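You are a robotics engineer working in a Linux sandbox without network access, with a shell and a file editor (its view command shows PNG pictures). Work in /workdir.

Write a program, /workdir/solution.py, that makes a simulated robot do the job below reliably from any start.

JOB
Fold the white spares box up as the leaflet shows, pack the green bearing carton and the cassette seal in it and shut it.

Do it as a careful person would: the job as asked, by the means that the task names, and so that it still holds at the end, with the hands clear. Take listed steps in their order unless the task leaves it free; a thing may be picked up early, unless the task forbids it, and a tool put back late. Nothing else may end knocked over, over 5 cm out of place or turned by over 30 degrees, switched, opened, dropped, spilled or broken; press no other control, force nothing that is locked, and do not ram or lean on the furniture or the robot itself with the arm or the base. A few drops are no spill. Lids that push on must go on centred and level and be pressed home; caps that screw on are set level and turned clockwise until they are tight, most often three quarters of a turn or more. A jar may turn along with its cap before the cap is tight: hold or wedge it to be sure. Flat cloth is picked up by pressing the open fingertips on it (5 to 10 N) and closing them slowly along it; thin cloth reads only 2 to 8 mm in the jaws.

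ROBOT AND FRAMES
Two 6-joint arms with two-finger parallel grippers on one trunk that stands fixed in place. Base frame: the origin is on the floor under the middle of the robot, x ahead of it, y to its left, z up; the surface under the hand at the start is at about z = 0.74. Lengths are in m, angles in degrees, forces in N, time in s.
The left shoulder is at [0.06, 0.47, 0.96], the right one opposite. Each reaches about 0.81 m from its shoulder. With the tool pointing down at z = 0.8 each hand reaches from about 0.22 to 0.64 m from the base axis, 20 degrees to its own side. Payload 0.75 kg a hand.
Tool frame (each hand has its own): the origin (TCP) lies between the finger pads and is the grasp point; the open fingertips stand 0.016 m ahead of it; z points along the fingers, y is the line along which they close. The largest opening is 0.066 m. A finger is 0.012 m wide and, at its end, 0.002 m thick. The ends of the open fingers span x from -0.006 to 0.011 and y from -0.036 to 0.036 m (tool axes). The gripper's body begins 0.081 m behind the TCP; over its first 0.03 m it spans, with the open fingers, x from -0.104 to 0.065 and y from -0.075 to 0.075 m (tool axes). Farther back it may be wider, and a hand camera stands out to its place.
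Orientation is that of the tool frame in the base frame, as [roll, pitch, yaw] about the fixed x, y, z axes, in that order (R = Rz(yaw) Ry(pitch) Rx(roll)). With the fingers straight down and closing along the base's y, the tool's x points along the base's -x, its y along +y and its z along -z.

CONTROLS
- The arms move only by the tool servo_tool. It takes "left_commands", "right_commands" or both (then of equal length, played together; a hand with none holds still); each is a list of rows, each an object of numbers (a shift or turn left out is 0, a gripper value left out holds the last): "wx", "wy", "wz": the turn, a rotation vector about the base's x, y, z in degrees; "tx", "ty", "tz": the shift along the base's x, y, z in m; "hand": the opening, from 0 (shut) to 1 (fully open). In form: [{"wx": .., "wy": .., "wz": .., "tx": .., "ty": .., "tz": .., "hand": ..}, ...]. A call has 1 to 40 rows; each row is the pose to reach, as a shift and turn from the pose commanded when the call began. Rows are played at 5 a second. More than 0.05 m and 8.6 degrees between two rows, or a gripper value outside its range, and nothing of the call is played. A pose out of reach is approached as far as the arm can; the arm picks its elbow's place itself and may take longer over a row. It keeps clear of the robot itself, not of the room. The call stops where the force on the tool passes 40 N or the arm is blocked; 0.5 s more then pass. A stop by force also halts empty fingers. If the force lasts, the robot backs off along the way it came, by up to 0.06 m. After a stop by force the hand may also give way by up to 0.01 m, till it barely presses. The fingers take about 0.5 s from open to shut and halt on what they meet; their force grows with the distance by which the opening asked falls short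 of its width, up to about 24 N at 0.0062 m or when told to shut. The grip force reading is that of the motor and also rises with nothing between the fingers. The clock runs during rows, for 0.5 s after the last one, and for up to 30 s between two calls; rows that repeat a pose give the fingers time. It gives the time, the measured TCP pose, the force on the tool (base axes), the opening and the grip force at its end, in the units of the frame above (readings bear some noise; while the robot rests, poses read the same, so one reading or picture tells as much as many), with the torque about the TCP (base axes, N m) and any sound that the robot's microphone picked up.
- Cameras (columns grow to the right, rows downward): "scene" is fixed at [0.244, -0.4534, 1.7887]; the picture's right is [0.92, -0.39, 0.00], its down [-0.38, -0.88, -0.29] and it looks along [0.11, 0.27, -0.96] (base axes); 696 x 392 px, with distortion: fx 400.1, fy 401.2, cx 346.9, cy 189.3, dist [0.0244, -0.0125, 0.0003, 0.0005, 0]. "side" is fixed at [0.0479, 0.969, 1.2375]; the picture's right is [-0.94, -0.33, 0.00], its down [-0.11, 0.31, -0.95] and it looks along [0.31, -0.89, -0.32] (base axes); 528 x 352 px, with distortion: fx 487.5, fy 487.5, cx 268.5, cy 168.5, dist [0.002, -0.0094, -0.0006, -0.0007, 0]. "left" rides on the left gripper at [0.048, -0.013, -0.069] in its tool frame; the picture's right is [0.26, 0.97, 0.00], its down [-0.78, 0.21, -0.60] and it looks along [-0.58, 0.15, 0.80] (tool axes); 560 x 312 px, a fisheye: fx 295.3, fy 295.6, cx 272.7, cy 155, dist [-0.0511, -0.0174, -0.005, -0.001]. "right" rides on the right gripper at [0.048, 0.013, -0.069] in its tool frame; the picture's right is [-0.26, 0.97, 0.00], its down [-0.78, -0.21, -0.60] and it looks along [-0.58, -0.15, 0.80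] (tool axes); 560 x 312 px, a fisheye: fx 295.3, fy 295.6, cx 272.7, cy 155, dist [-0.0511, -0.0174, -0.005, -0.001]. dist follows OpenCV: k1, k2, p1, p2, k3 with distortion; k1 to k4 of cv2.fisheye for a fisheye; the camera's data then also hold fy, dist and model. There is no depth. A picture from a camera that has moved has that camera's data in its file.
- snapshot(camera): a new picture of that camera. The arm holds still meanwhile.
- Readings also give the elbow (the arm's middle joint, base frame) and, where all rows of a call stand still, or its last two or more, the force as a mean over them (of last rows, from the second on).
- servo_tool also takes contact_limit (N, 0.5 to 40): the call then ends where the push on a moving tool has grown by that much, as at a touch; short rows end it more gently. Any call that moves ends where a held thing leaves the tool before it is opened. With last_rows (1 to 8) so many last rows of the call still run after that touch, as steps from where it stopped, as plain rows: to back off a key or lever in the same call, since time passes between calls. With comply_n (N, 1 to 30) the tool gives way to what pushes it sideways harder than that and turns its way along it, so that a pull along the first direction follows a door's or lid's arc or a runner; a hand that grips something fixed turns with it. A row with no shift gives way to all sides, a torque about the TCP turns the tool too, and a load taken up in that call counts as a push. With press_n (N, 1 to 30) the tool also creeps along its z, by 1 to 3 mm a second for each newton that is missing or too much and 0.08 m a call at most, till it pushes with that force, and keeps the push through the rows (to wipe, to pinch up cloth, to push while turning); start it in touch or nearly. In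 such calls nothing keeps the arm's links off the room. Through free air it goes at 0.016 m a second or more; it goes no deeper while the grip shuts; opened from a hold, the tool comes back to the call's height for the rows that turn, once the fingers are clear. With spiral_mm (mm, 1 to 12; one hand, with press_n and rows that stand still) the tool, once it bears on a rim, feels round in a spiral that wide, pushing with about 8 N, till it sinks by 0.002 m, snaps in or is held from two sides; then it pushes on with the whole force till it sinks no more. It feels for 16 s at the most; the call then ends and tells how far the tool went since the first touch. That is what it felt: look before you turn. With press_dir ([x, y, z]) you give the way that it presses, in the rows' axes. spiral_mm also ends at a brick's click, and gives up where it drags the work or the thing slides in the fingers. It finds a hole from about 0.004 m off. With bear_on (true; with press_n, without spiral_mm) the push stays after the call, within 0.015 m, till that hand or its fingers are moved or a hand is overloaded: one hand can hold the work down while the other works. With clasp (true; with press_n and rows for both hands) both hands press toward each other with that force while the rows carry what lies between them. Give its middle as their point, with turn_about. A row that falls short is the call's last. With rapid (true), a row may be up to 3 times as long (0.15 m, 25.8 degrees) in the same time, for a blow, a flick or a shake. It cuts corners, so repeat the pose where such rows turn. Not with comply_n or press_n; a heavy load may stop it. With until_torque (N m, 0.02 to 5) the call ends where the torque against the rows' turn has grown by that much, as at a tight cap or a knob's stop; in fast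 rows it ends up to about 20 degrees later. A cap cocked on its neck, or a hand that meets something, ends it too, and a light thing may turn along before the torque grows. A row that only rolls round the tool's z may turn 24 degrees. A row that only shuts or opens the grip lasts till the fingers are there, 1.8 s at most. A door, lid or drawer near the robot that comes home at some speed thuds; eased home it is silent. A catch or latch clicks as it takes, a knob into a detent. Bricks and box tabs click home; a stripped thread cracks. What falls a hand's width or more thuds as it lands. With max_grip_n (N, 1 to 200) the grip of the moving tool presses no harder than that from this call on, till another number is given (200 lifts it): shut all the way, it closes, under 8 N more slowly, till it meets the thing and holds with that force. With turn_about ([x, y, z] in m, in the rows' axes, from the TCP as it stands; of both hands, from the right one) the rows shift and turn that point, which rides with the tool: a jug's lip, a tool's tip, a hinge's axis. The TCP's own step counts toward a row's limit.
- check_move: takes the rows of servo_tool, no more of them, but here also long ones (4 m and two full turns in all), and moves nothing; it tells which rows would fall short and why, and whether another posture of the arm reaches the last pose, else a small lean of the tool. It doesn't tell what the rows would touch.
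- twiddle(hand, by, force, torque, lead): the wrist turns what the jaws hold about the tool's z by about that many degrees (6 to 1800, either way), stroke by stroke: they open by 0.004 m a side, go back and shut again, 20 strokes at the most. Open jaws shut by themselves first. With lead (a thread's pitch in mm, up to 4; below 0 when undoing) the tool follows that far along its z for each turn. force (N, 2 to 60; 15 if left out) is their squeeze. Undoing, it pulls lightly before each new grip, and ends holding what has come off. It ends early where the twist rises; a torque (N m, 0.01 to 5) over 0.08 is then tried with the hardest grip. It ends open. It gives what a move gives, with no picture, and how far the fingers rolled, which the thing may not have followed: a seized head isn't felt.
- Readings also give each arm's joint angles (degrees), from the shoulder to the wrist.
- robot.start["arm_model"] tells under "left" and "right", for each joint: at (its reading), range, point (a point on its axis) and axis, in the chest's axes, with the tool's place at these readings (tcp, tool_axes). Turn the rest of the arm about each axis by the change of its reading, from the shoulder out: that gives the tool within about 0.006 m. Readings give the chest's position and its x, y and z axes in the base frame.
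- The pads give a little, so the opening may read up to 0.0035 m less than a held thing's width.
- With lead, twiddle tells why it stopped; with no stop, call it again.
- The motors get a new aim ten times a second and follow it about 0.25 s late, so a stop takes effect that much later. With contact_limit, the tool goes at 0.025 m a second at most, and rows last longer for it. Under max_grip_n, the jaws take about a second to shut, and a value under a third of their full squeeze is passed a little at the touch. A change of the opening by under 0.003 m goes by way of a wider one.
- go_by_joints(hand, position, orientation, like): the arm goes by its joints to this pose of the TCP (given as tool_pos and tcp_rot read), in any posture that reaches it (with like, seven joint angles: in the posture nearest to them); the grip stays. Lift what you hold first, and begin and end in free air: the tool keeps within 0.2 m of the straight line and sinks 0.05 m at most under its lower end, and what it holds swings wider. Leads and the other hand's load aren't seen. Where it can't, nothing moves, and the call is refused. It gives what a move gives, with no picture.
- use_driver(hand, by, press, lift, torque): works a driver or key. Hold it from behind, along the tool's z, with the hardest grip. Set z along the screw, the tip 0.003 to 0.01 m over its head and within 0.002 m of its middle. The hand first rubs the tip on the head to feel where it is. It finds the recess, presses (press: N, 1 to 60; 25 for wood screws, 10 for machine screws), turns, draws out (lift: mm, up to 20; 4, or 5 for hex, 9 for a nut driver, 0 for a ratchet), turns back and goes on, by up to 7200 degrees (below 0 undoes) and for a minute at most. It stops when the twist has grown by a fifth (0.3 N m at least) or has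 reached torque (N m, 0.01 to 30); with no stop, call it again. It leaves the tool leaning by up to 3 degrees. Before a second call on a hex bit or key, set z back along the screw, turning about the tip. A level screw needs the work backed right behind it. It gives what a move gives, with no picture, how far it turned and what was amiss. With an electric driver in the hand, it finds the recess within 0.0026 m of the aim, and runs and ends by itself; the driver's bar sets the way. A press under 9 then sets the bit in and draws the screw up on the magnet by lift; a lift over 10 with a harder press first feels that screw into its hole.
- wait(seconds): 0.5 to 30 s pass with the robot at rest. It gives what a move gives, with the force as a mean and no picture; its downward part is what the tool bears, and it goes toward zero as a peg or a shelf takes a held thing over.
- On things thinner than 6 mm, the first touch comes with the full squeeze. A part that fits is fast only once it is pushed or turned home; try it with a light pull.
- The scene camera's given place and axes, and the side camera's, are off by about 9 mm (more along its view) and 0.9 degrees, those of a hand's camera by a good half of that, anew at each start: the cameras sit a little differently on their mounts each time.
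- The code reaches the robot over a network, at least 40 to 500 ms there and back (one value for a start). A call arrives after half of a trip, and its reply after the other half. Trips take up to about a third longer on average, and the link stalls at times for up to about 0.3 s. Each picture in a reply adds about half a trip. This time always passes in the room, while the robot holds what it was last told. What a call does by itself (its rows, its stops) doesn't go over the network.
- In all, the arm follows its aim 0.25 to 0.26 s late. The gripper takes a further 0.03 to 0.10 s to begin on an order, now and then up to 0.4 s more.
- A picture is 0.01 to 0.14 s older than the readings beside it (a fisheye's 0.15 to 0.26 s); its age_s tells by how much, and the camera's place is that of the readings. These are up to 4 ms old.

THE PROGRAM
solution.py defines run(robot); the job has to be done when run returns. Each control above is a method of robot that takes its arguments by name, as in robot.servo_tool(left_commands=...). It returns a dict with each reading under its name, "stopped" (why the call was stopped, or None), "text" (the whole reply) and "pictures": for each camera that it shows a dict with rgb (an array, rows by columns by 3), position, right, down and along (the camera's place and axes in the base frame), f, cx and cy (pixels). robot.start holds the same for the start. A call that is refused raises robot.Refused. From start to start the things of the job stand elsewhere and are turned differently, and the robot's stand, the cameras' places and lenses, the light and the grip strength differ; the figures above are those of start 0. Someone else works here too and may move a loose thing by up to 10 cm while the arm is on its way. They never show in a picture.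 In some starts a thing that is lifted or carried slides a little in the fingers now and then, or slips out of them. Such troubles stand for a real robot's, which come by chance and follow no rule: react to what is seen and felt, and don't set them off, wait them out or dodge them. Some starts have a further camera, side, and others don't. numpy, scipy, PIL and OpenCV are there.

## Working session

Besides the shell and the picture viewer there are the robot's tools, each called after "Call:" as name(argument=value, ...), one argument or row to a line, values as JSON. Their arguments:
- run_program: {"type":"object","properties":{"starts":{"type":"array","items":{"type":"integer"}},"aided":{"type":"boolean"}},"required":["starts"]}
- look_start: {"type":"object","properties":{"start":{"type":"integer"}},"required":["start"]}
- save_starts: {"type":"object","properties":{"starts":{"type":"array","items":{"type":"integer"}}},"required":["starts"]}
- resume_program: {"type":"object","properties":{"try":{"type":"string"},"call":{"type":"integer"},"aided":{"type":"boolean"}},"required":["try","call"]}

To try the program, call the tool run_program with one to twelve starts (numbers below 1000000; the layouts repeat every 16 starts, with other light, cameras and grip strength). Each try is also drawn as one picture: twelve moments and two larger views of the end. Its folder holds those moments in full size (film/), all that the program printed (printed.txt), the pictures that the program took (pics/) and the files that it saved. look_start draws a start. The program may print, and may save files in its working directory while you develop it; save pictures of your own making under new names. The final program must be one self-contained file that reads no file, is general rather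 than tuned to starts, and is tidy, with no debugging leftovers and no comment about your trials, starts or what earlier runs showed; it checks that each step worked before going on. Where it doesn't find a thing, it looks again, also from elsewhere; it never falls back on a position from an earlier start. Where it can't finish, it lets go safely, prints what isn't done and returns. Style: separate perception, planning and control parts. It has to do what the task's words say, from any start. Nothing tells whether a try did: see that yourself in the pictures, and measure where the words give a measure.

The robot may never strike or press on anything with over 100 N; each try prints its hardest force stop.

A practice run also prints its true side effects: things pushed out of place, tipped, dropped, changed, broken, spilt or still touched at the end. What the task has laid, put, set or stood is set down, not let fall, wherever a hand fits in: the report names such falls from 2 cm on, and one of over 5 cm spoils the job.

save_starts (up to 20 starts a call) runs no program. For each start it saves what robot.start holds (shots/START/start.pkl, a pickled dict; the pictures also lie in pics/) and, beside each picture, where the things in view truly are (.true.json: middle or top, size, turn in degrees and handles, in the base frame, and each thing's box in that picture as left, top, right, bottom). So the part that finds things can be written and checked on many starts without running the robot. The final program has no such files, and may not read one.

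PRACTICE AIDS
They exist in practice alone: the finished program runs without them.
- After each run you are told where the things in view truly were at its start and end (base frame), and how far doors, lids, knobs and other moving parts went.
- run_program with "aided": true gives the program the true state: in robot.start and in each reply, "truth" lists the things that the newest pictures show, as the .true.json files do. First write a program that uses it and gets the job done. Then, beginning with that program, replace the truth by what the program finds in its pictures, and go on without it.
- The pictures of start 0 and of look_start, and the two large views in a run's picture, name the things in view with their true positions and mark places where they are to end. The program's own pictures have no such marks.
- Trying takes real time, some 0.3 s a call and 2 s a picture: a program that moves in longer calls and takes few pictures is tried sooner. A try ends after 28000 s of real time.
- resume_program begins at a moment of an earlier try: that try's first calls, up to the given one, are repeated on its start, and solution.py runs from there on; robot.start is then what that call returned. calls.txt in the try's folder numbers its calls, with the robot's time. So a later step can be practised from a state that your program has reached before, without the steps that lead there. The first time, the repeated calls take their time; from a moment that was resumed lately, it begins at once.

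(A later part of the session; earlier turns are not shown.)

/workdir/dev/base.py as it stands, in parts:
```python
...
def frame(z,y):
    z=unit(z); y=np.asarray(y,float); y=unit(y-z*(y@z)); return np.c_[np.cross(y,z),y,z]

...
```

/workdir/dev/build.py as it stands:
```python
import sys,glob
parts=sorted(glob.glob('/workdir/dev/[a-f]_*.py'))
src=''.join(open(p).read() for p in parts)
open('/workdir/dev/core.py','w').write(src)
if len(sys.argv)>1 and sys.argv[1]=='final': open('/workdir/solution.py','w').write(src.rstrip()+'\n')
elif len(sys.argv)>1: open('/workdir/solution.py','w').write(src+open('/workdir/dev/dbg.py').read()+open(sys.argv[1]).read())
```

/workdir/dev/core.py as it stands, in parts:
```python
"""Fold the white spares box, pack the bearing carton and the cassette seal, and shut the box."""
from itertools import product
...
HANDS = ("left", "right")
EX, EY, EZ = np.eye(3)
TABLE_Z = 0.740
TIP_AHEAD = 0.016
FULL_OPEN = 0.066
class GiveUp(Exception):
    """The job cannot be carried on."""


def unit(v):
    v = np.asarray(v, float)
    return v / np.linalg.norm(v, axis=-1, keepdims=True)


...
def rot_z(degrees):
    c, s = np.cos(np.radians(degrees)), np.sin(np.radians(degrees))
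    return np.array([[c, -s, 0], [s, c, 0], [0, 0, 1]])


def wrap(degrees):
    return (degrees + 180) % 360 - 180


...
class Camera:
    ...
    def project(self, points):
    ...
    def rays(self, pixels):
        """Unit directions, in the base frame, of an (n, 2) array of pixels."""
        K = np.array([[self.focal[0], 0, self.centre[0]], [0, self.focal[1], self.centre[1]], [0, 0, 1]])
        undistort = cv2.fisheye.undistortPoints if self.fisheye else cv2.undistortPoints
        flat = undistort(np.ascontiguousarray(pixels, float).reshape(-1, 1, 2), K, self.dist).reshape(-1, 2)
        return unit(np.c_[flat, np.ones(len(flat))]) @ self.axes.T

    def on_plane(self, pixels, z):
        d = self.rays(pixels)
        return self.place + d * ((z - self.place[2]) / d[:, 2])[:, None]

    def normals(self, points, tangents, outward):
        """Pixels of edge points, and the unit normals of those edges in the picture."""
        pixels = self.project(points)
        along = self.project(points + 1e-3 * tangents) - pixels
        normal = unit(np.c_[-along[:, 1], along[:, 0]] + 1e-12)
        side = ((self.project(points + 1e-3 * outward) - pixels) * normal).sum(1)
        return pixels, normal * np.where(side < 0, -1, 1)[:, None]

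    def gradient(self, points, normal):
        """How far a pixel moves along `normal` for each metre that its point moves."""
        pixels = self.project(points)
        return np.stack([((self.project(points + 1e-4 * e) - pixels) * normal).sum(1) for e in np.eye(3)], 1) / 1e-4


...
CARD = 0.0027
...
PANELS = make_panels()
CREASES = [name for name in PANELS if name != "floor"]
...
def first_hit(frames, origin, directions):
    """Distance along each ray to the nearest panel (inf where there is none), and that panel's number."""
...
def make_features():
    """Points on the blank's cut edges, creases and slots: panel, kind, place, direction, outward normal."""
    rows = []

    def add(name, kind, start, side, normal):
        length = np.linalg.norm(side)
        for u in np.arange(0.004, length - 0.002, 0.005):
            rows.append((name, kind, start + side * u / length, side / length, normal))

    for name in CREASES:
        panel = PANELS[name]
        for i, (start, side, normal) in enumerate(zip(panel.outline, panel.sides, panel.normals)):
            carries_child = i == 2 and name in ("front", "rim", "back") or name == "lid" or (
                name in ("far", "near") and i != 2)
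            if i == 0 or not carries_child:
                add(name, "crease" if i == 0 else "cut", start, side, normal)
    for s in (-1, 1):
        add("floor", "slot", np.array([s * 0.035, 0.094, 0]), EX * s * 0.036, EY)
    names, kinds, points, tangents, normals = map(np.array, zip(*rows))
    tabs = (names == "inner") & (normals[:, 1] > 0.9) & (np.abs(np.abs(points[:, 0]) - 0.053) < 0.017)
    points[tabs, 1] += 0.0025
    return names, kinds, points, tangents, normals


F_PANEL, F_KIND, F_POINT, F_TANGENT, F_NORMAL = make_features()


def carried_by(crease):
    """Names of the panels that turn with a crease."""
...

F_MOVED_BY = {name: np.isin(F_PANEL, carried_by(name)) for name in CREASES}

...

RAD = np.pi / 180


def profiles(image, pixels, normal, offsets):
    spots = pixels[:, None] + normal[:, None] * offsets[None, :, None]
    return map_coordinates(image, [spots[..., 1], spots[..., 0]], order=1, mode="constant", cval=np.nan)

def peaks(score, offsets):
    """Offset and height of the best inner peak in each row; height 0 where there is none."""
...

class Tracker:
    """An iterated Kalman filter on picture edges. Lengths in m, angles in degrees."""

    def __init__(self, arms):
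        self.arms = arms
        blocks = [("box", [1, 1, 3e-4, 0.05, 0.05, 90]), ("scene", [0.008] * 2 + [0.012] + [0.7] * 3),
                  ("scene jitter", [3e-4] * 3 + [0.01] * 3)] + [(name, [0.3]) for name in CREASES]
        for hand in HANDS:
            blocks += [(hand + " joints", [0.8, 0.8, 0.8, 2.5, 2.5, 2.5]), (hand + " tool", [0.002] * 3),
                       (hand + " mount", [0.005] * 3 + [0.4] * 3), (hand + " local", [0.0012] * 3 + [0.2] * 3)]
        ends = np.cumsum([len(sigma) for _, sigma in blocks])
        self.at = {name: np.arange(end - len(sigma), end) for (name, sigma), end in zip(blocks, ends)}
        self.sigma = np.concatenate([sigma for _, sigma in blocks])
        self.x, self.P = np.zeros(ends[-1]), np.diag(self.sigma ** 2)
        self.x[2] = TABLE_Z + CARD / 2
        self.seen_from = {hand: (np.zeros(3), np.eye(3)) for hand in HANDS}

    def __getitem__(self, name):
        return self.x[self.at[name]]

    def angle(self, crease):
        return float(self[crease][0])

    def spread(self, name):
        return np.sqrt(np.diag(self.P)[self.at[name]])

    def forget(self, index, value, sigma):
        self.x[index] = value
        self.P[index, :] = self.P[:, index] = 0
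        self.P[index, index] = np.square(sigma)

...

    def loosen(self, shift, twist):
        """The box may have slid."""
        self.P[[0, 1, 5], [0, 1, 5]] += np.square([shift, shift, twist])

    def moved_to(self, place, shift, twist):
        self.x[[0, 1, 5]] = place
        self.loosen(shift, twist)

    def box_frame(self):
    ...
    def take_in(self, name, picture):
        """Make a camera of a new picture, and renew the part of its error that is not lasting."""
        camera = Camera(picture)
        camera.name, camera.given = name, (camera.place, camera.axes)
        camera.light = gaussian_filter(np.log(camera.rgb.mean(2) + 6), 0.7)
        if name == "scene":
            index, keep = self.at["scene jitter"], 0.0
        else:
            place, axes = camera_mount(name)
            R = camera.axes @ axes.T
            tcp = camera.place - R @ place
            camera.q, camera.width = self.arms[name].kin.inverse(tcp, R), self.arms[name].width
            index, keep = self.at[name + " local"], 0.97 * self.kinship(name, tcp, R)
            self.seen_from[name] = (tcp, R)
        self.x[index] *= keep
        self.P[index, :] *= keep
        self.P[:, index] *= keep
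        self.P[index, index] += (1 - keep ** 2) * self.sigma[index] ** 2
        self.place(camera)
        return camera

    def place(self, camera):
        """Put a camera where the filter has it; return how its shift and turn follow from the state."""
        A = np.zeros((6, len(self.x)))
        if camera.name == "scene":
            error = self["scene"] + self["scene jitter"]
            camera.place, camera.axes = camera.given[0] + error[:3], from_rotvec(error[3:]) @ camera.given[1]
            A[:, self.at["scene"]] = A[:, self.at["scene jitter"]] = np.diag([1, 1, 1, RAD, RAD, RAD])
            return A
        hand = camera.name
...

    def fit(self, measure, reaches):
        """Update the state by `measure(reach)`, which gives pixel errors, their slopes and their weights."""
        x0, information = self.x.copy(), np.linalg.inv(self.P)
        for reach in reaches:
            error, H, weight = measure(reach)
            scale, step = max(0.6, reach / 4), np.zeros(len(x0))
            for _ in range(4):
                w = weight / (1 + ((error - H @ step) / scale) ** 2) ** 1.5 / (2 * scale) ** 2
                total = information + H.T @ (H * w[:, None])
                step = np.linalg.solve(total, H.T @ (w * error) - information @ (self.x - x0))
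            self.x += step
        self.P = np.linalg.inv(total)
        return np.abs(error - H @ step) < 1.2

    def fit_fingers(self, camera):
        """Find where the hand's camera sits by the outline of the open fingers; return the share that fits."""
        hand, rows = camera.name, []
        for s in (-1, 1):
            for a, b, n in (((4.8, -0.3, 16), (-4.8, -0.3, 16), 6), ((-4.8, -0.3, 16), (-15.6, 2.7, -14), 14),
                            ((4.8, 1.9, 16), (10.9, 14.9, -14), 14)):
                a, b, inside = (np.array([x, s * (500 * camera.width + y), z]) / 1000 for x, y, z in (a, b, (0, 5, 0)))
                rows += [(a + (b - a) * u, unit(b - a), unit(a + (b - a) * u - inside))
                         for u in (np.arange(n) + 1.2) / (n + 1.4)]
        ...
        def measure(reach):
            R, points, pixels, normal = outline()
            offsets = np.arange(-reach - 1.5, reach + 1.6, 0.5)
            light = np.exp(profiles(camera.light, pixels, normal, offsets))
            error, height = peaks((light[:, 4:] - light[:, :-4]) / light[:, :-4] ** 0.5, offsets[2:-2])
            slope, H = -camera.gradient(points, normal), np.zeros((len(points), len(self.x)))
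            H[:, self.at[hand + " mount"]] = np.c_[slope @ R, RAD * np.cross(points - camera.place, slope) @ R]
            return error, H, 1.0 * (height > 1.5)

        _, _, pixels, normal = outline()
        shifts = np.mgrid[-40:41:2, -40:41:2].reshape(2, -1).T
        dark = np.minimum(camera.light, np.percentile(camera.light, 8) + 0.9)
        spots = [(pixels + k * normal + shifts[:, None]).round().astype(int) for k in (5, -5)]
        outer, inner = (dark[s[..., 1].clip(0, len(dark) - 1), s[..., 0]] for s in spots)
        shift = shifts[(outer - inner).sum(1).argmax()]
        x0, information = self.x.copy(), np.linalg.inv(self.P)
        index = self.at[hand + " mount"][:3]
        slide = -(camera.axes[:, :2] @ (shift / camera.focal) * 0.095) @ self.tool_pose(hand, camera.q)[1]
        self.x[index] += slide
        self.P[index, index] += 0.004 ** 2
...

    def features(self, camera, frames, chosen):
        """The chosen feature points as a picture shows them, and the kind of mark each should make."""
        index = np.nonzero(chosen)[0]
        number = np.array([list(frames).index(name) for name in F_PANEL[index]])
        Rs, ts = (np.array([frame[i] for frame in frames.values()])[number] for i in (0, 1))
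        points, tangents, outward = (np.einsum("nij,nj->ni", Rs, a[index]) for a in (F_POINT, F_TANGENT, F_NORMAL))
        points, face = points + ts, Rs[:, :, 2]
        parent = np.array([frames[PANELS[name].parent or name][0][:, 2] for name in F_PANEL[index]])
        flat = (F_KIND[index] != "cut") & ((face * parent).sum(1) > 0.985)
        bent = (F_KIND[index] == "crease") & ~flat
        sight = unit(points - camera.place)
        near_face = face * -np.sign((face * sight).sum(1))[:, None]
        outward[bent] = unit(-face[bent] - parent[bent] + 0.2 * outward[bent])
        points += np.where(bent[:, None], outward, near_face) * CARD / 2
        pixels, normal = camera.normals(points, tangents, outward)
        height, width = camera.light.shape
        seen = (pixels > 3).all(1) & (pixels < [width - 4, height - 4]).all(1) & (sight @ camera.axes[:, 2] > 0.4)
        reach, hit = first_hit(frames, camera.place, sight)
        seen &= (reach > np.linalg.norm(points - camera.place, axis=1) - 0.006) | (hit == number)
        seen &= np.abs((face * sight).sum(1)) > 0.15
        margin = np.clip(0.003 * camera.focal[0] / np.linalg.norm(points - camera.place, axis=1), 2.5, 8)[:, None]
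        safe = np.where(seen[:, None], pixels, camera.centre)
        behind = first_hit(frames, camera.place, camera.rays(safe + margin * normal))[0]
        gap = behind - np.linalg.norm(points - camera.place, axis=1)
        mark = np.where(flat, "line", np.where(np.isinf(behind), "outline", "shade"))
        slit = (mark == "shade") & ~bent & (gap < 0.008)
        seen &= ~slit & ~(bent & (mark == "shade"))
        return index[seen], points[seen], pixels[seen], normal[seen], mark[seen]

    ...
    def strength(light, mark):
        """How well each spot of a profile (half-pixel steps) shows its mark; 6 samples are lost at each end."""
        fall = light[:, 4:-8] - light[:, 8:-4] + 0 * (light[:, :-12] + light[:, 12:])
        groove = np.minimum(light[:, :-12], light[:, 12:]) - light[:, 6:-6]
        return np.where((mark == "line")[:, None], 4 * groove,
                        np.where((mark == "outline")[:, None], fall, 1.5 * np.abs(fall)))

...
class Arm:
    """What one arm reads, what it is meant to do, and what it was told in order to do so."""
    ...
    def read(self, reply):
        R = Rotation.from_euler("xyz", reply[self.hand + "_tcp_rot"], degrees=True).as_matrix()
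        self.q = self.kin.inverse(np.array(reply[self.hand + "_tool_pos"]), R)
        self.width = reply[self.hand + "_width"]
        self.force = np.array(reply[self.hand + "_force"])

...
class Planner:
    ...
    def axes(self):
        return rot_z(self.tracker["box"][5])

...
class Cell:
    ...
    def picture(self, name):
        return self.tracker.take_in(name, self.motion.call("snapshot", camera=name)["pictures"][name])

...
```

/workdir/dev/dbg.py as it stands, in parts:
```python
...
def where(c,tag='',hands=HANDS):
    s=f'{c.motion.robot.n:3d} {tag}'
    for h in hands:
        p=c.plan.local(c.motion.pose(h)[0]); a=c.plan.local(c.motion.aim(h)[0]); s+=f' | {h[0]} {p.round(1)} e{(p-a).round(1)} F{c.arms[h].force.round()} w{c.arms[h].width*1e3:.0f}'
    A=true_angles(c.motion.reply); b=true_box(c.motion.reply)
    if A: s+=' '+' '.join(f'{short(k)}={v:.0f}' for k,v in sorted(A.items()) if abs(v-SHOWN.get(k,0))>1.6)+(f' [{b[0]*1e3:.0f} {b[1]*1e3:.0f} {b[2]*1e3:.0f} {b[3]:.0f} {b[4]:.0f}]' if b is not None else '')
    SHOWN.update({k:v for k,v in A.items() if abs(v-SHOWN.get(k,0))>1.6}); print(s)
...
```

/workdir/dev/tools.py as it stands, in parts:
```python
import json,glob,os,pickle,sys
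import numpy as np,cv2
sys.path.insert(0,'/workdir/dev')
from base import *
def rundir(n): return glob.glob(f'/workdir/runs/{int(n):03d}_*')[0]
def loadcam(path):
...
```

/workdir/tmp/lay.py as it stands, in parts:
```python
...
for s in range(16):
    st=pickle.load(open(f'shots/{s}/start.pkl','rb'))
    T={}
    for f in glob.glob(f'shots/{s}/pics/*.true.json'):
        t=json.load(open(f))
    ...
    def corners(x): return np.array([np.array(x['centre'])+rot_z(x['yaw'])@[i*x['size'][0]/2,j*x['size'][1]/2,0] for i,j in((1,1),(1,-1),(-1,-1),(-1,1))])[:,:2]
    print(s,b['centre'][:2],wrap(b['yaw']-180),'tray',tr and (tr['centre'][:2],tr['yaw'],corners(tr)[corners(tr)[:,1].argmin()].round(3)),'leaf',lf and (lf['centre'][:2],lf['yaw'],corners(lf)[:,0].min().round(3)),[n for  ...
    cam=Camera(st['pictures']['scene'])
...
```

```bash
cd /workdir; cp -r dev dev_v1; python - <<'E'
s=open('dev/c_percept.py').read()
s=s.replace('''RAD = np.pi / 180


def profiles(image, pixels, normal, offsets):
    spots = pixels[:, None] + normal[:, None] * offsets[None, :, None]
''','''PLACE = [0, 1, 5]
# What an edge of the card looks like: a brown cut face, a bright or a warm face before the table, a scored line.
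RIDGE, BRIGHT, WARM, GROOVE = range(4)


def profiles(image, pixels, normal, offsets):
    spots = pixels[:, None] + normal[:, None] * offsets[None, :, None]
''')
s=s.replace('''class Tracker:
    """An iterated''','''def strength(camera, pixels, normal, mark, reach):
    """Offsets across each edge, and how clearly its mark shows there (1: beyond doubt)."""
    far, near = (10, 4) if camera.fisheye else (5, 3)
    offsets = np.arange(-np.ceil(2 * reach) - 10, np.ceil(2 * reach) + 11) / 2
    score = np.zeros((len(mark), len(offsets) - 20))
    for kind in range(4):
        rows = mark == kind
        line = profiles(camera.warm if kind in (RIDGE, WARM) else camera.light, pixels[rows], normal[rows], offsets)

        def at(step):
            return line[:, 10 + step:len(offsets) - 10 + step]

        score[rows] = ((at(0) - np.maximum(at(-far), at(far))) / (0.10 if camera.fisheye else 0.04) if kind == RIDGE else
                       (at(-2) - at(2)) / 0.17 if kind == BRIGHT else
                       (at(-near) - at(near)) / 0.035 if kind == WARM else
                       (np.minimum(at(-6), at(6)) - at(0)) / 0.045)
    return offsets[10:-10], score


def top_view(camera, image, z, cell=0.004):
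    """A picture redrawn on the level plane at height z, with the x and y of its rows and columns."""
    xs, ys = np.arange(0.1, 0.9, cell), np.arange(-0.85, 0.6, cell)
    pixels = camera.project(np.stack([*np.meshgrid(xs, ys, indexing="ij"), np.full((len(xs), len(ys)), z)], -1))
    return map_coordinates(image, [pixels[..., 1], pixels[..., 0]], order=1, cval=np.nan), xs, ys


def find_table_edge(camera):
    """The x of the table's near edge: where the dark gap before it ends."""
    top, xs, ys = top_view(camera, camera.light, TABLE_Z)
    level = np.array([np.nanmedian(np.r_[row[(ys > -0.7) & (ys < 0.35)], 0]) for row in top])
    rise = np.minimum(level[4:], np.percentile(level[(xs > 0.4) & (xs < 0.65)], 20)) - level[:-4]
    return xs[2:-2][np.argmax(rise * (xs[2:-2] > 0.21) * (xs[2:-2] < 0.42))]


def find_tray(camera):
    """Middle, heading and half sizes of the blue tray, or None."""
    top, xs, ys = top_view(camera, camera.tints[..., 2] - camera.tints[..., 1], TABLE_Z + 0.008)
    blue = (np.nan_to_num(top) > 0.35) & (xs < 0.78)[:, None] & (ys > -0.4)
    count, labels, stats, _ = cv2.connectedComponentsWithStats(blue.astype(np.uint8))
    if count < 2 or stats[1:, 4].max() < 200:
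        return None
    rows, columns = np.nonzero(labels == 1 + stats[1:, 4].argmax())
    middle, size, heading = cv2.minAreaRect(np.c_[xs[rows], ys[columns]].astype(np.float32))
    return np.array([*middle, TABLE_Z]), heading, np.array([size[0] / 2 + 0.003, size[1] / 2 + 0.003, 0.013])


class Item:
    """A thing to be packed: a square or a ring-shaped prism of one colour, lying flat."""

    FOOT = TABLE_Z + 0.0035

    def __init__(self, name, size, height, square):
        self.name, self.size, self.height, self.square = name, size, height, square
        self.place = None
        turns = np.arange(45, 360, 90) * RAD if square else np.arange(0, 360, 15) * RAD
        self.outline = np.c_[np.cos(turns), np.sin(turns), 0 * turns] * size / 2 * (2 ** 0.5 if square else 1)

    def likeness(self, camera):
        """For each pixel: 1 where it has the item's colour, -1 where it cannot be the item, 0 where it may."""
        red, green, blue = np.moveaxis(camera.tints, 2, 0)
        if self.square:
            like = np.clip(np.minimum(green - red - 0.2, green - blue - 0.1) / 0.1, -1, 1)
            like[(like < 0) & (np.abs(red - blue) < 0.25) & (camera.light > np.nanmedian(camera.light) + 0.1)] = 0
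        else:
            like = np.clip(np.minimum(red - green - 0.17, red - blue - 0.2) / 0.1, -1, 1)
        return np.nan_to_num(like)

    def cover(self, camera, place, corner, shape, grow=1.0):
        """The item's silhouette in a window of the picture."""
        def filled(scale, levels):
            points = np.vstack([scale * self.outline @ rot_z(place[2]).T + [*place[:2], self.FOOT + z] for z in levels])
            hull = cv2.convexHull((16 * (camera.project(points) - corner)).astype(np.int32))
            return cv2.fillConvexPoly(np.zeros(shape, np.uint8), hull, 255, cv2.LINE_AA, 4) / 255

        mask = filled(grow, (0, self.height))
        return mask if self.square or grow > 1 else mask * (1 - filled(0.66, [0]) * filled(0.66, [self.height]))

    def find(self, camera, within=np.inf):
        """Look for the item in a picture, no farther than `within` from its last place; say whether it shows."""
        like, best = self.likeness(camera), (0.25, None)
        blobs = cv2.morphologyEx((like > 0.5).astype(np.uint8), cv2.MORPH_OPEN, np.ones((4, 4) if camera.fisheye else (2, 2)))
        count, _, stats, middles = cv2.connectedComponentsWithStats(blobs)
        for k in 1 + np.argsort(-stats[1:, 4])[:40]:
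            spot = camera.on_plane(middles[k:k + 1], self.FOOT + self.height)[0]
            span = self.size * camera.focal[0] / np.linalg.norm(spot - camera.place)
            if not (0.15 < spot[0] < 0.76 and -0.55 < spot[1] < 0.52 and 0.03 < stats[k, 4] / span ** 2 < 1.6):
                continue
            if self.place is not None and np.linalg.norm(spot[:2] - self.place[:2]) > within:
                continue
            corner = np.maximum(middles[k] - 1.5 * span, 0).astype(int)
            window = like[corner[1]:corner[1] + int(3 * span), corner[0]:corner[0] + int(3 * span)]

            def match(place):
                return (self.cover(camera, place, corner, window.shape) * window).sum()

            moves = np.array([move for move in product((0, -1, 1), (0, -1, 1), (0, -1, 1) if self.square else (0,))])
            place = np.array([*spot[:2], 0.0])
            for step, twist in ((0.012, 30), (0.008, 20), (0.005, 10), (0.003, 6), (0.002, 4), (0.001, 2), (0.0006, 1)):
                place = max(place + moves * [step, step, twist], key=match)
            inside, around = (self.cover(camera, place, corner, window.shape, grow) for grow in (1.0, 1.5))
            stray = (np.maximum(window, 0) * (around - inside)).sum()
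            best = max(best, ((match(place) - stray) / inside.sum(), place), key=lambda entry: entry[0])
        self.quality = best[0]
        if best[1] is not None:
            self.place = best[1]
        return best[1] is not None


class Tracker:
    """An iterated''')
s=s.replace('''for hand in HANDS}

    def __getitem__''','''for hand in HANDS}
        self.table_edge = 0.0

    def __getitem__''')
s=s.replace('''    def loosen(self, shift, twist):
        """The box may have slid."""
        self.P[[0, 1, 5], [0, 1, 5]] += np.square([shift, shift, twist])

    def moved_to(self, place, shift, twist):
        self.x[[0, 1, 5]] = place
        self.loosen(shift, twist)
''','''    def loosen(self, shift, twist, bend=0.0):
        """The box may have slid, and its folded creases may have crept."""
        folded = [self.at[name][0] for name in CREASES if abs(self.angle(name)) > 8]
        self.P[PLACE, PLACE] += np.square([shift, shift, twist])
        self.P[folded, folded] += bend ** 2
''')
s=s.replace('''        camera.light = gaussian_filter(np.log(camera.rgb.mean(2) + 6), 0.7)
''','')
s=s.replace('''        self.place(camera)
        return camera

    def place''','''        self.place(camera)
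        hidden, rgb = self.hidden(camera), camera.rgb + 4.0
        tints = np.log(gaussian_filter(rgb, (1.2, 1.2, 0) if camera.fisheye else (0.8, 0.8, 0)))
        tints -= tints[..., 1:2]
        camera.tints = np.where(hidden[..., None], np.nan, tints - np.median(tints[~hidden], 0))
        camera.warm = camera.tints[..., 0] - camera.tints[..., 2]
        camera.plain = gaussian_filter(np.log(rgb.mean(2)), 0.7)
        camera.light = np.where(hidden, np.nan, camera.plain)
        return camera

    def place''')
i=s.index('    def fit(self, measure, reaches):'); j=s.index('    def fit_fingers')
s=s[:i]+'''    def fit(self, measure, reaches):
        """Update the state by `measure(reach)`: errors and their slopes in units of their scatter, and weights."""
        x0, information = self.x.copy(), np.linalg.inv(self.P)
        for reach in reaches:
            error, H, weight = measure(reach)
            step = np.zeros(len(x0))
            for _ in range(4):
                w = weight / (1 + (error - H @ step) ** 2) ** 1.5 / 4
                total = information + H.T @ (H * w[:, None])
                step = np.linalg.solve(total, H.T @ (w * error) - information @ (self.x - x0))
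            self.x = self.x + step
        self.P = np.linalg.inv(total)
        return (np.abs(error - H @ step) < 2) & (weight > 0)

'''+s[j:]
s=s.replace("np.exp(profiles(camera.light, pixels, normal, offsets))","np.exp(profiles(camera.plain, pixels, normal, offsets))")
s=s.replace("            return error, H, 1.0 * (height > 1.5)","            return error / max(0.6, reach / 4), H / max(0.6, reach / 4), 1.0 * (height > 1.5)")
s=s.replace("np.minimum(camera.light, np.percentile(camera.light, 8) + 0.9)","np.minimum(camera.plain, np.percentile(camera.plain, 8) + 0.9)")
i=s.index('    def features(self, camera, frames, chosen):')
s=s[:i]+'''    def features(self, camera, frames):
        """The points on the card's edges that a picture should show, and the mark that each should make."""
        Rs, ts = (np.array([frame[i] for frame in frames.values()]) for i in (0, 1))
        points, tangents, outward = (np.einsum("nij,nj->ni", Rs[F_PANEL], a) for a in (F_POINT, F_TANGENT, F_NORMAL))
        points, face, parent = points + ts[F_PANEL], Rs[F_PANEL, :, 2], Rs[F_PARENT, :, 2]
        distance = np.linalg.norm(points - camera.place, axis=1)
        sight, scale = (points - camera.place) / distance[:, None], camera.focal[0] / distance
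        facing = -(face * sight).sum(1)
        ridge = F_CUT & (-(outward * sight).sum(1) * CARD * scale > (1.0 if camera.fisheye else 0.55))
        flat = ~F_CUT & ((face * parent).sum(1) > 0.985)
        bent = ~F_CUT & ~flat
        outward[bent] = unit(0.2 * outward[bent] - face[bent] - parent[bent])
        points += np.where(bent[:, None], outward, face * (np.sign(facing) * ~ridge)[:, None]) * CARD / 2
        pixels, normal = camera.normals(points, tangents, outward)
        seen = (pixels > 3).all(1) & (pixels < np.array(camera.light.shape[::-1]) - 4).all(1) & (sight @ camera.axes[:, 2] > 0.4)
        seen &= (ridge | bent | (np.abs(facing) > 0.15)) & (np.abs((tangents * sight).sum(1)) < 0.85)
        k = np.nonzero(seen)[0]
        if not len(k):
            return k, points[k], pixels[k], normal[k], k
        reach, hit = first_hit(frames, camera.place, sight[k])
        beside = camera.rays(pixels[k] + np.clip(0.003 * scale[k], 2.5, 8)[:, None] * normal[k])
        before_table = np.isinf(first_hit(frames, camera.place, beside)[0])
        on_table = camera.place[0] + beside[:, 0] * (TABLE_Z - camera.place[2]) / beside[:, 2] > self.table_edge
        lit = ~bent[k] & (face[k, 2] * np.sign(facing[k]) > 0.7)
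        mark = np.select([ridge[k], flat[k], before_table & lit, before_table & on_table], [RIDGE, GROOVE, BRIGHT, WARM], -1)
        keep = (mark >= 0) & ((reach > distance[k] - 0.006) | (hit == F_PANEL[k]))
        k = k[keep]
        return k, points[k], pixels[k], normal[k], mark[keep]

    def in_pixels(self, camera, length):
        """About how many pixels a length on the box takes up."""
        distance = np.linalg.norm(self["box"][:3] - camera.place)
        return length * camera.focal[0] / (min(distance, 0.2) if camera.fisheye else distance)

    def measure_box(self, camera, reach, chosen):
        """Find each edge within `reach` of where it should be."""
        A, frames = self.place(camera), self.frames()
        index, points, pixels, normal, mark = self.features(camera, frames)
        span = max(self.in_pixels(camera, reach), 2.5)
        offsets, score = strength(camera, pixels, normal, mark, span + 0.5)
        error, height = peaks(score * np.exp(-0.5 * (offsets / span) ** 2), offsets)
        slope = camera.gradient(points, normal)
        H = -np.c_[slope, np.cross(points - camera.place, slope)] @ A
        H[:, :6] += np.c_[slope, RAD * np.cross(points - self["box"][:3], slope)]
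        for name in CREASES:
            R, t = frames[name]
            lever = np.cross(points - R @ PANELS[name].pivot - t, slope) @ (R @ PANELS[name].axis)
            H[:, self.at[name][0]] = RAD * lever * F_MOVED_BY[name][index]
        weight = np.clip(1.5 * height - 0.5, 0, 1) * np.array([1, 1, 0.5, 0.5 * (reach < 0.006)])[mark]
        clear, scatter = ~np.isnan(score[:, len(offsets) // 2]) & chosen[index], max(0.6, span / 4)
        camera.marks = index[clear], pixels[clear], mark[clear]
        return error[clear] / scatter, H[clear] / scatter, weight[clear]

    def fit_box(self, cameras, reach, without=()):
        """Fit the box to pictures; return the edge points that should show, and which of them do."""
        chosen = ~np.any([F_MOVED_BY[name] for name in without] + [F_PANEL < 0], 0)

        def measure(reach):
            return map(np.concatenate, zip(*[self.measure_box(camera, reach, chosen) for camera in cameras]))

        agree = self.fit(measure, [r for r in np.geomspace(0.04, 0.004, 9) if r <= reach] + [0.003, 0.003])
        for camera in cameras:
            self.place(camera)
        index, mark = (np.concatenate([camera.marks[i] for camera in cameras]) for i in (0, 2))
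        self.agree = agree
        return index[mark != GROOVE], agree[mark != GROOVE]

    def score(self, cameras, slack, **angles):
        """The evidence for a shape of the box: edges that show count for it, edges that are missing against it."""
        frames, total = self.frames(**angles), 0.0
        for camera in cameras:
            _, _, pixels, normal, mark = self.features(camera, frames)
            span = self.in_pixels(camera, slack)
            offsets, score = strength(camera, *(a[mark != GROOVE] for a in (pixels, normal, mark)), span)
            shown = (np.clip(score, 0, 1) * (1 - 0.4 * (offsets / (span + 0.5)) ** 2)).max(1)
            total += np.nansum(shown - 0.45)
        return total

    def trial(self, cameras, reach, guess, without=()):
        """Fit from a guess {index in the state: value}; return score, state and edges, and change nothing."""
        kept = self.x.copy(), self.P.copy()
        self.x[list(guess)] = list(guess.values())
        edges = self.fit_box(cameras, reach, without)
        result = (self.score(cameras, 0.002), self.x, self.P, edges)
        self.x, self.P = kept
        for camera in cameras:
            self.place(camera)
        return result

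    def search_table(self, camera, turns):
        """The place on the table where the box's silhouette, turned by one of `turns`, fits the scene picture best."""
        (light, xs, ys), warm = top_view(camera, camera.light, TABLE_Z), top_view(camera, camera.warm, TABLE_Z)[0]
        table = (xs > self.table_edge)[:, None] & (xs < 0.7)[:, None] & (ys > -0.7) & (ys < 0.3)
        card = (np.clip((light - np.nanpercentile(light[table], 35)) / 0.4, 0, 1) +
                np.clip((warm - np.nanpercentile(warm[table], 35)) / 0.04, 0, 1) * (xs > self.table_edge)[:, None])
        card, best = np.nan_to_num(card - 0.9).astype(np.float32), (-np.inf,)
        middle, frames, cell = self["box"][:3], self.frames(), xs[1] - xs[0]
        for twist in turns:
            shape = np.zeros((241, 241), np.uint8)
            for name, (R, t) in frames.items():
                corners = (PANELS[name].outline @ R.T + t - middle) @ rot_z(twist).T + middle - camera.place
                shadow = camera.place + corners * ((TABLE_Z - camera.place[2]) / corners[:, 2:]) - middle
                cv2.fillConvexPoly(shape, (shadow[:, 1::-1] / cell + 120).round().astype(np.int32), 1)
            inner, outer = (change(shape, np.ones((9, 9), np.uint8)) for change in (cv2.erode, cv2.dilate))
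            pattern = 2.0 * shape - 0.8 * inner - outer
            score = cv2.filter2D(card, -1, pattern.astype(np.float32), borderType=cv2.BORDER_CONSTANT)[xs < 0.64]
            i, j = np.unravel_index(score.argmax(), score.shape)
            best = max(best, (score[i, j], xs[i], ys[j], wrap(self["box"][5] + twist)))
        return np.array(best[1:])

    def search_folds(self, cameras, doubts):
        """The likeliest few sets of angles for the creases in `doubts` {crease: (least, most)}."""
        random, names = np.random.default_rng(0), list(doubts)
        low, high = np.array(list(doubts.values()), float).T
        kept = [[self.angle(name) for name in names]]
        for slack, count, share in ((0.009, 18, 0.0), (0.006, 10, 0.15), (0.004, 8, 0.06)):
            shape = (count * len(names), len(names))
            samples = np.array(kept)[random.integers(len(kept), size=shape[0])]
            fresh = samples + random.normal(0, share * (high - low), shape) if share else np.where(
                random.random(shape) < 0.3 * (len(names) > 1), samples, random.uniform(low, high, shape))
            samples = np.r_[kept, np.clip(fresh, low, high)]
            scores = [self.score(cameras, slack, **dict(zip(names, sample))) for sample in samples]
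            kept = samples[np.argsort(scores)[::-1][:4]]
        return [{self.at[name][0]: angle for name, angle in zip(names, sample)} for sample in kept[:3]]

    def estimate(self, cameras, doubts):
        """Find the box and its doubtful creases in pictures, the scene's first; return the edges as `fit_box` does."""
        def share(edges, name=None):
            agree = edges[1] if name is None else edges[1][F_MOVED_BY[name][edges[0]]]
            return agree.sum() / (len(agree) + 2)

        def best_of(results):
            return max(results, key=lambda result: result[0])

        loose = [name for name in doubts if self.spread(name)[0] > 3.5]
        placed = self.trial(cameras[:1], 0.017, {}, loose)
        if share(placed[3]) < 0.7:
            guess = dict(zip(PLACE, self.search_table(cameras[0], np.arange(-42, 43, 3))))
            placed = best_of([placed, self.trial(cameras[:1], 0.013, guess, loose)])
        self.x[PLACE] = placed[1][PLACE]
        best = self.trial(cameras, 0.013, {})
        if doubts and min(share(best[3], name) for name in doubts) < 0.65:
            best = best_of([best] + [self.trial(cameras, 0.008, guess) for guess in self.search_folds(cameras, doubts)])
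        self.x, self.P = best[1:3]
        return {name: share(best[3], name) for name in (None, *doubts)}


'''
open('dev/c_percept.py','w').write(s)
s=open('dev/a_geom.py').read()
s=s.replace("TABLE_Z = 0.740\n","RAD = np.pi / 180\nTABLE_Z = 0.740\n")
s=s.replace('''    """The job cannot be carried on."""
''','''    """The job cannot be carried on."""


class Setback(Exception):
    """A step has gone wrong, and may be tried again."""
''')
open('dev/a_geom.py','w').write(s)
s=open('dev/b_box.py').read()
s=s.replace('''    return names, kinds, points, tangents, normals


F_PANEL, F_KIND, F_POINT, F_TANGENT, F_NORMAL = make_features()
''','''    own, parents = (np.array([list(PANELS).index(name) for name in column])
                    for column in (names, [PANELS[name].parent or name for name in names]))
    return own, parents, kinds == "cut", points, tangents, normals


F_PANEL, F_PARENT, F_CUT, F_POINT, F_TANGENT, F_NORMAL = make_features()
''').replace("F_MOVED_BY = {name: np.isin(F_PANEL, carried_by(name)) for name in CREASES}","F_MOVED_BY = {name: np.isin(np.array(list(PANELS))[F_PANEL], carried_by(name)) for name in CREASES}")
s=s.replace("Points on the blank's cut edges, creases and slots: panel, kind, place, direction, outward normal.","Points on the blank's edges, creases and slots: panel, its parent, cut or not, place, direction, normal.")
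open('dev/b_box.py','w').write(s)
E
python dev/build.py; cat > tmp/t1.py <<'E'
import sys; sys.path.insert(0,'dev')
from tools import *
from core import *
import time
np.set_printoptions(precision=3,suppress=True,linewidth=170)
for s in range(16):
    st=pickle.load(open(f'shots/{s}/start.pkl','rb')); T={}
    for q in glob.glob(f'shots/{s}/pics/*.true.json'):
        j=json.load(open(q)); T.update({t['name']:t for t in (j['things'] if isinstance(j,dict) else j)})
    arms={h:Arm(h,st) for h in HANDS}; tr=Tracker(arms); cam=tr.take_in('scene',st['pictures']['scene'])
    t=time.time(); tr.table_edge=find_table_edge(cam); tr.x[PLACE]=.43,-.15,0
    tr.forget(PLACE,tr.search_table(cam,np.arange(-180,180,3)),[.1,.1,20]); t1=time.time()-t
    i,a=tr.fit_box([cam],.02); b=T['white spares box']; off=tr.x[:2]-b['centre'][:2]
    tray=find_tray(cam); out=f'{s} edge {tr.table_edge:.3f} box {off*1000} {wrap(tr.x[5]-b["yaw"]-180):.1f} {a.mean():.2f} {t1:.1f}s tray {tray[2][:2] if tray else None}'
    for it in (Item('green bearing carton',.056,.02,True),Item('cassette seal',.053,.016,False)):
        t=time.time()
        if it.find(cam): out+=f' | {((it.place[:2]-T[it.name]["centre"][:2]-off)*1000).round()} {(it.place[2]-T[it.name]["yaw"]+45)%90-45 if it.square else 0:.0f} q{it.quality:.2f} {time.time()-t:.1f}s'
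        else: out+=' | none'
    print(out)
E
python tmp/t1.py
```

```text
0 edge 0.236 box [-11.842 -16.913] -0.0 0.96 0.8s tray [0.058 0.109] | none | none
1 edge 0.244 box [-0.228 -5.591] -0.4 0.99 0.8s tray [0.059 0.107] | none | none
2 edge 0.232 box [-11.739  -7.466] -0.5 1.00 0.8s tray [0.058 0.075] | none | none
3 edge 0.248 box [-2.299 -8.156] -0.2 1.00 0.9s tray [0.058 0.107] | none | none
4 edge 0.268 box [ 14.324 -23.642] -0.8 1.00 0.8s tray [0.059 0.093] | none | none
5 edge 0.260 box [13.528 -8.488] 0.3 1.00 0.8s tray [0.058 0.105] | none | none
6 edge 0.232 box [-12.802  -1.891] 1.8 1.00 0.8s tray [0.059 0.108] | none | none
7 edge 0.260 box [ 8.132 -2.44 ] -0.7 1.00 0.8s tray [0.058 0.108] | none | none
8 edge 0.296 box [ -6.69  -10.963] 0.1 0.97 0.8s tray [0.059 0.106] | none | none
9 edge 0.276 box [-10.68    3.447] -0.2 0.99 0.8s tray [0.107 0.059] | none | none
10 edge 0.236 box [-4.772 -4.666] -1.3 1.00 0.8s tray [0.104 0.041] | none | none
11 edge 0.268 box [9.77  5.049] 0.1 1.00 0.8s tray [0.062 0.057] | none | none
12 edge 0.288 box [-9.751 -4.621] -0.9 0.93 0.8s tray [0.047 0.083] | none | none
13 edge 0.336 box [-9.815 -1.823] -1.4 0.99 0.8s tray [0.037 0.063] | none | none
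14 edge 0.236 box [-5.153 -2.324] 0.1 1.00 0.8s tray [0.059 0.107] | none | none
15 edge 0.284 box [-7.286  8.006] -0.3 0.99 0.8s tray [0.108 0.058] | none | [  83. -789.] 0 q0.46 0.0s
```

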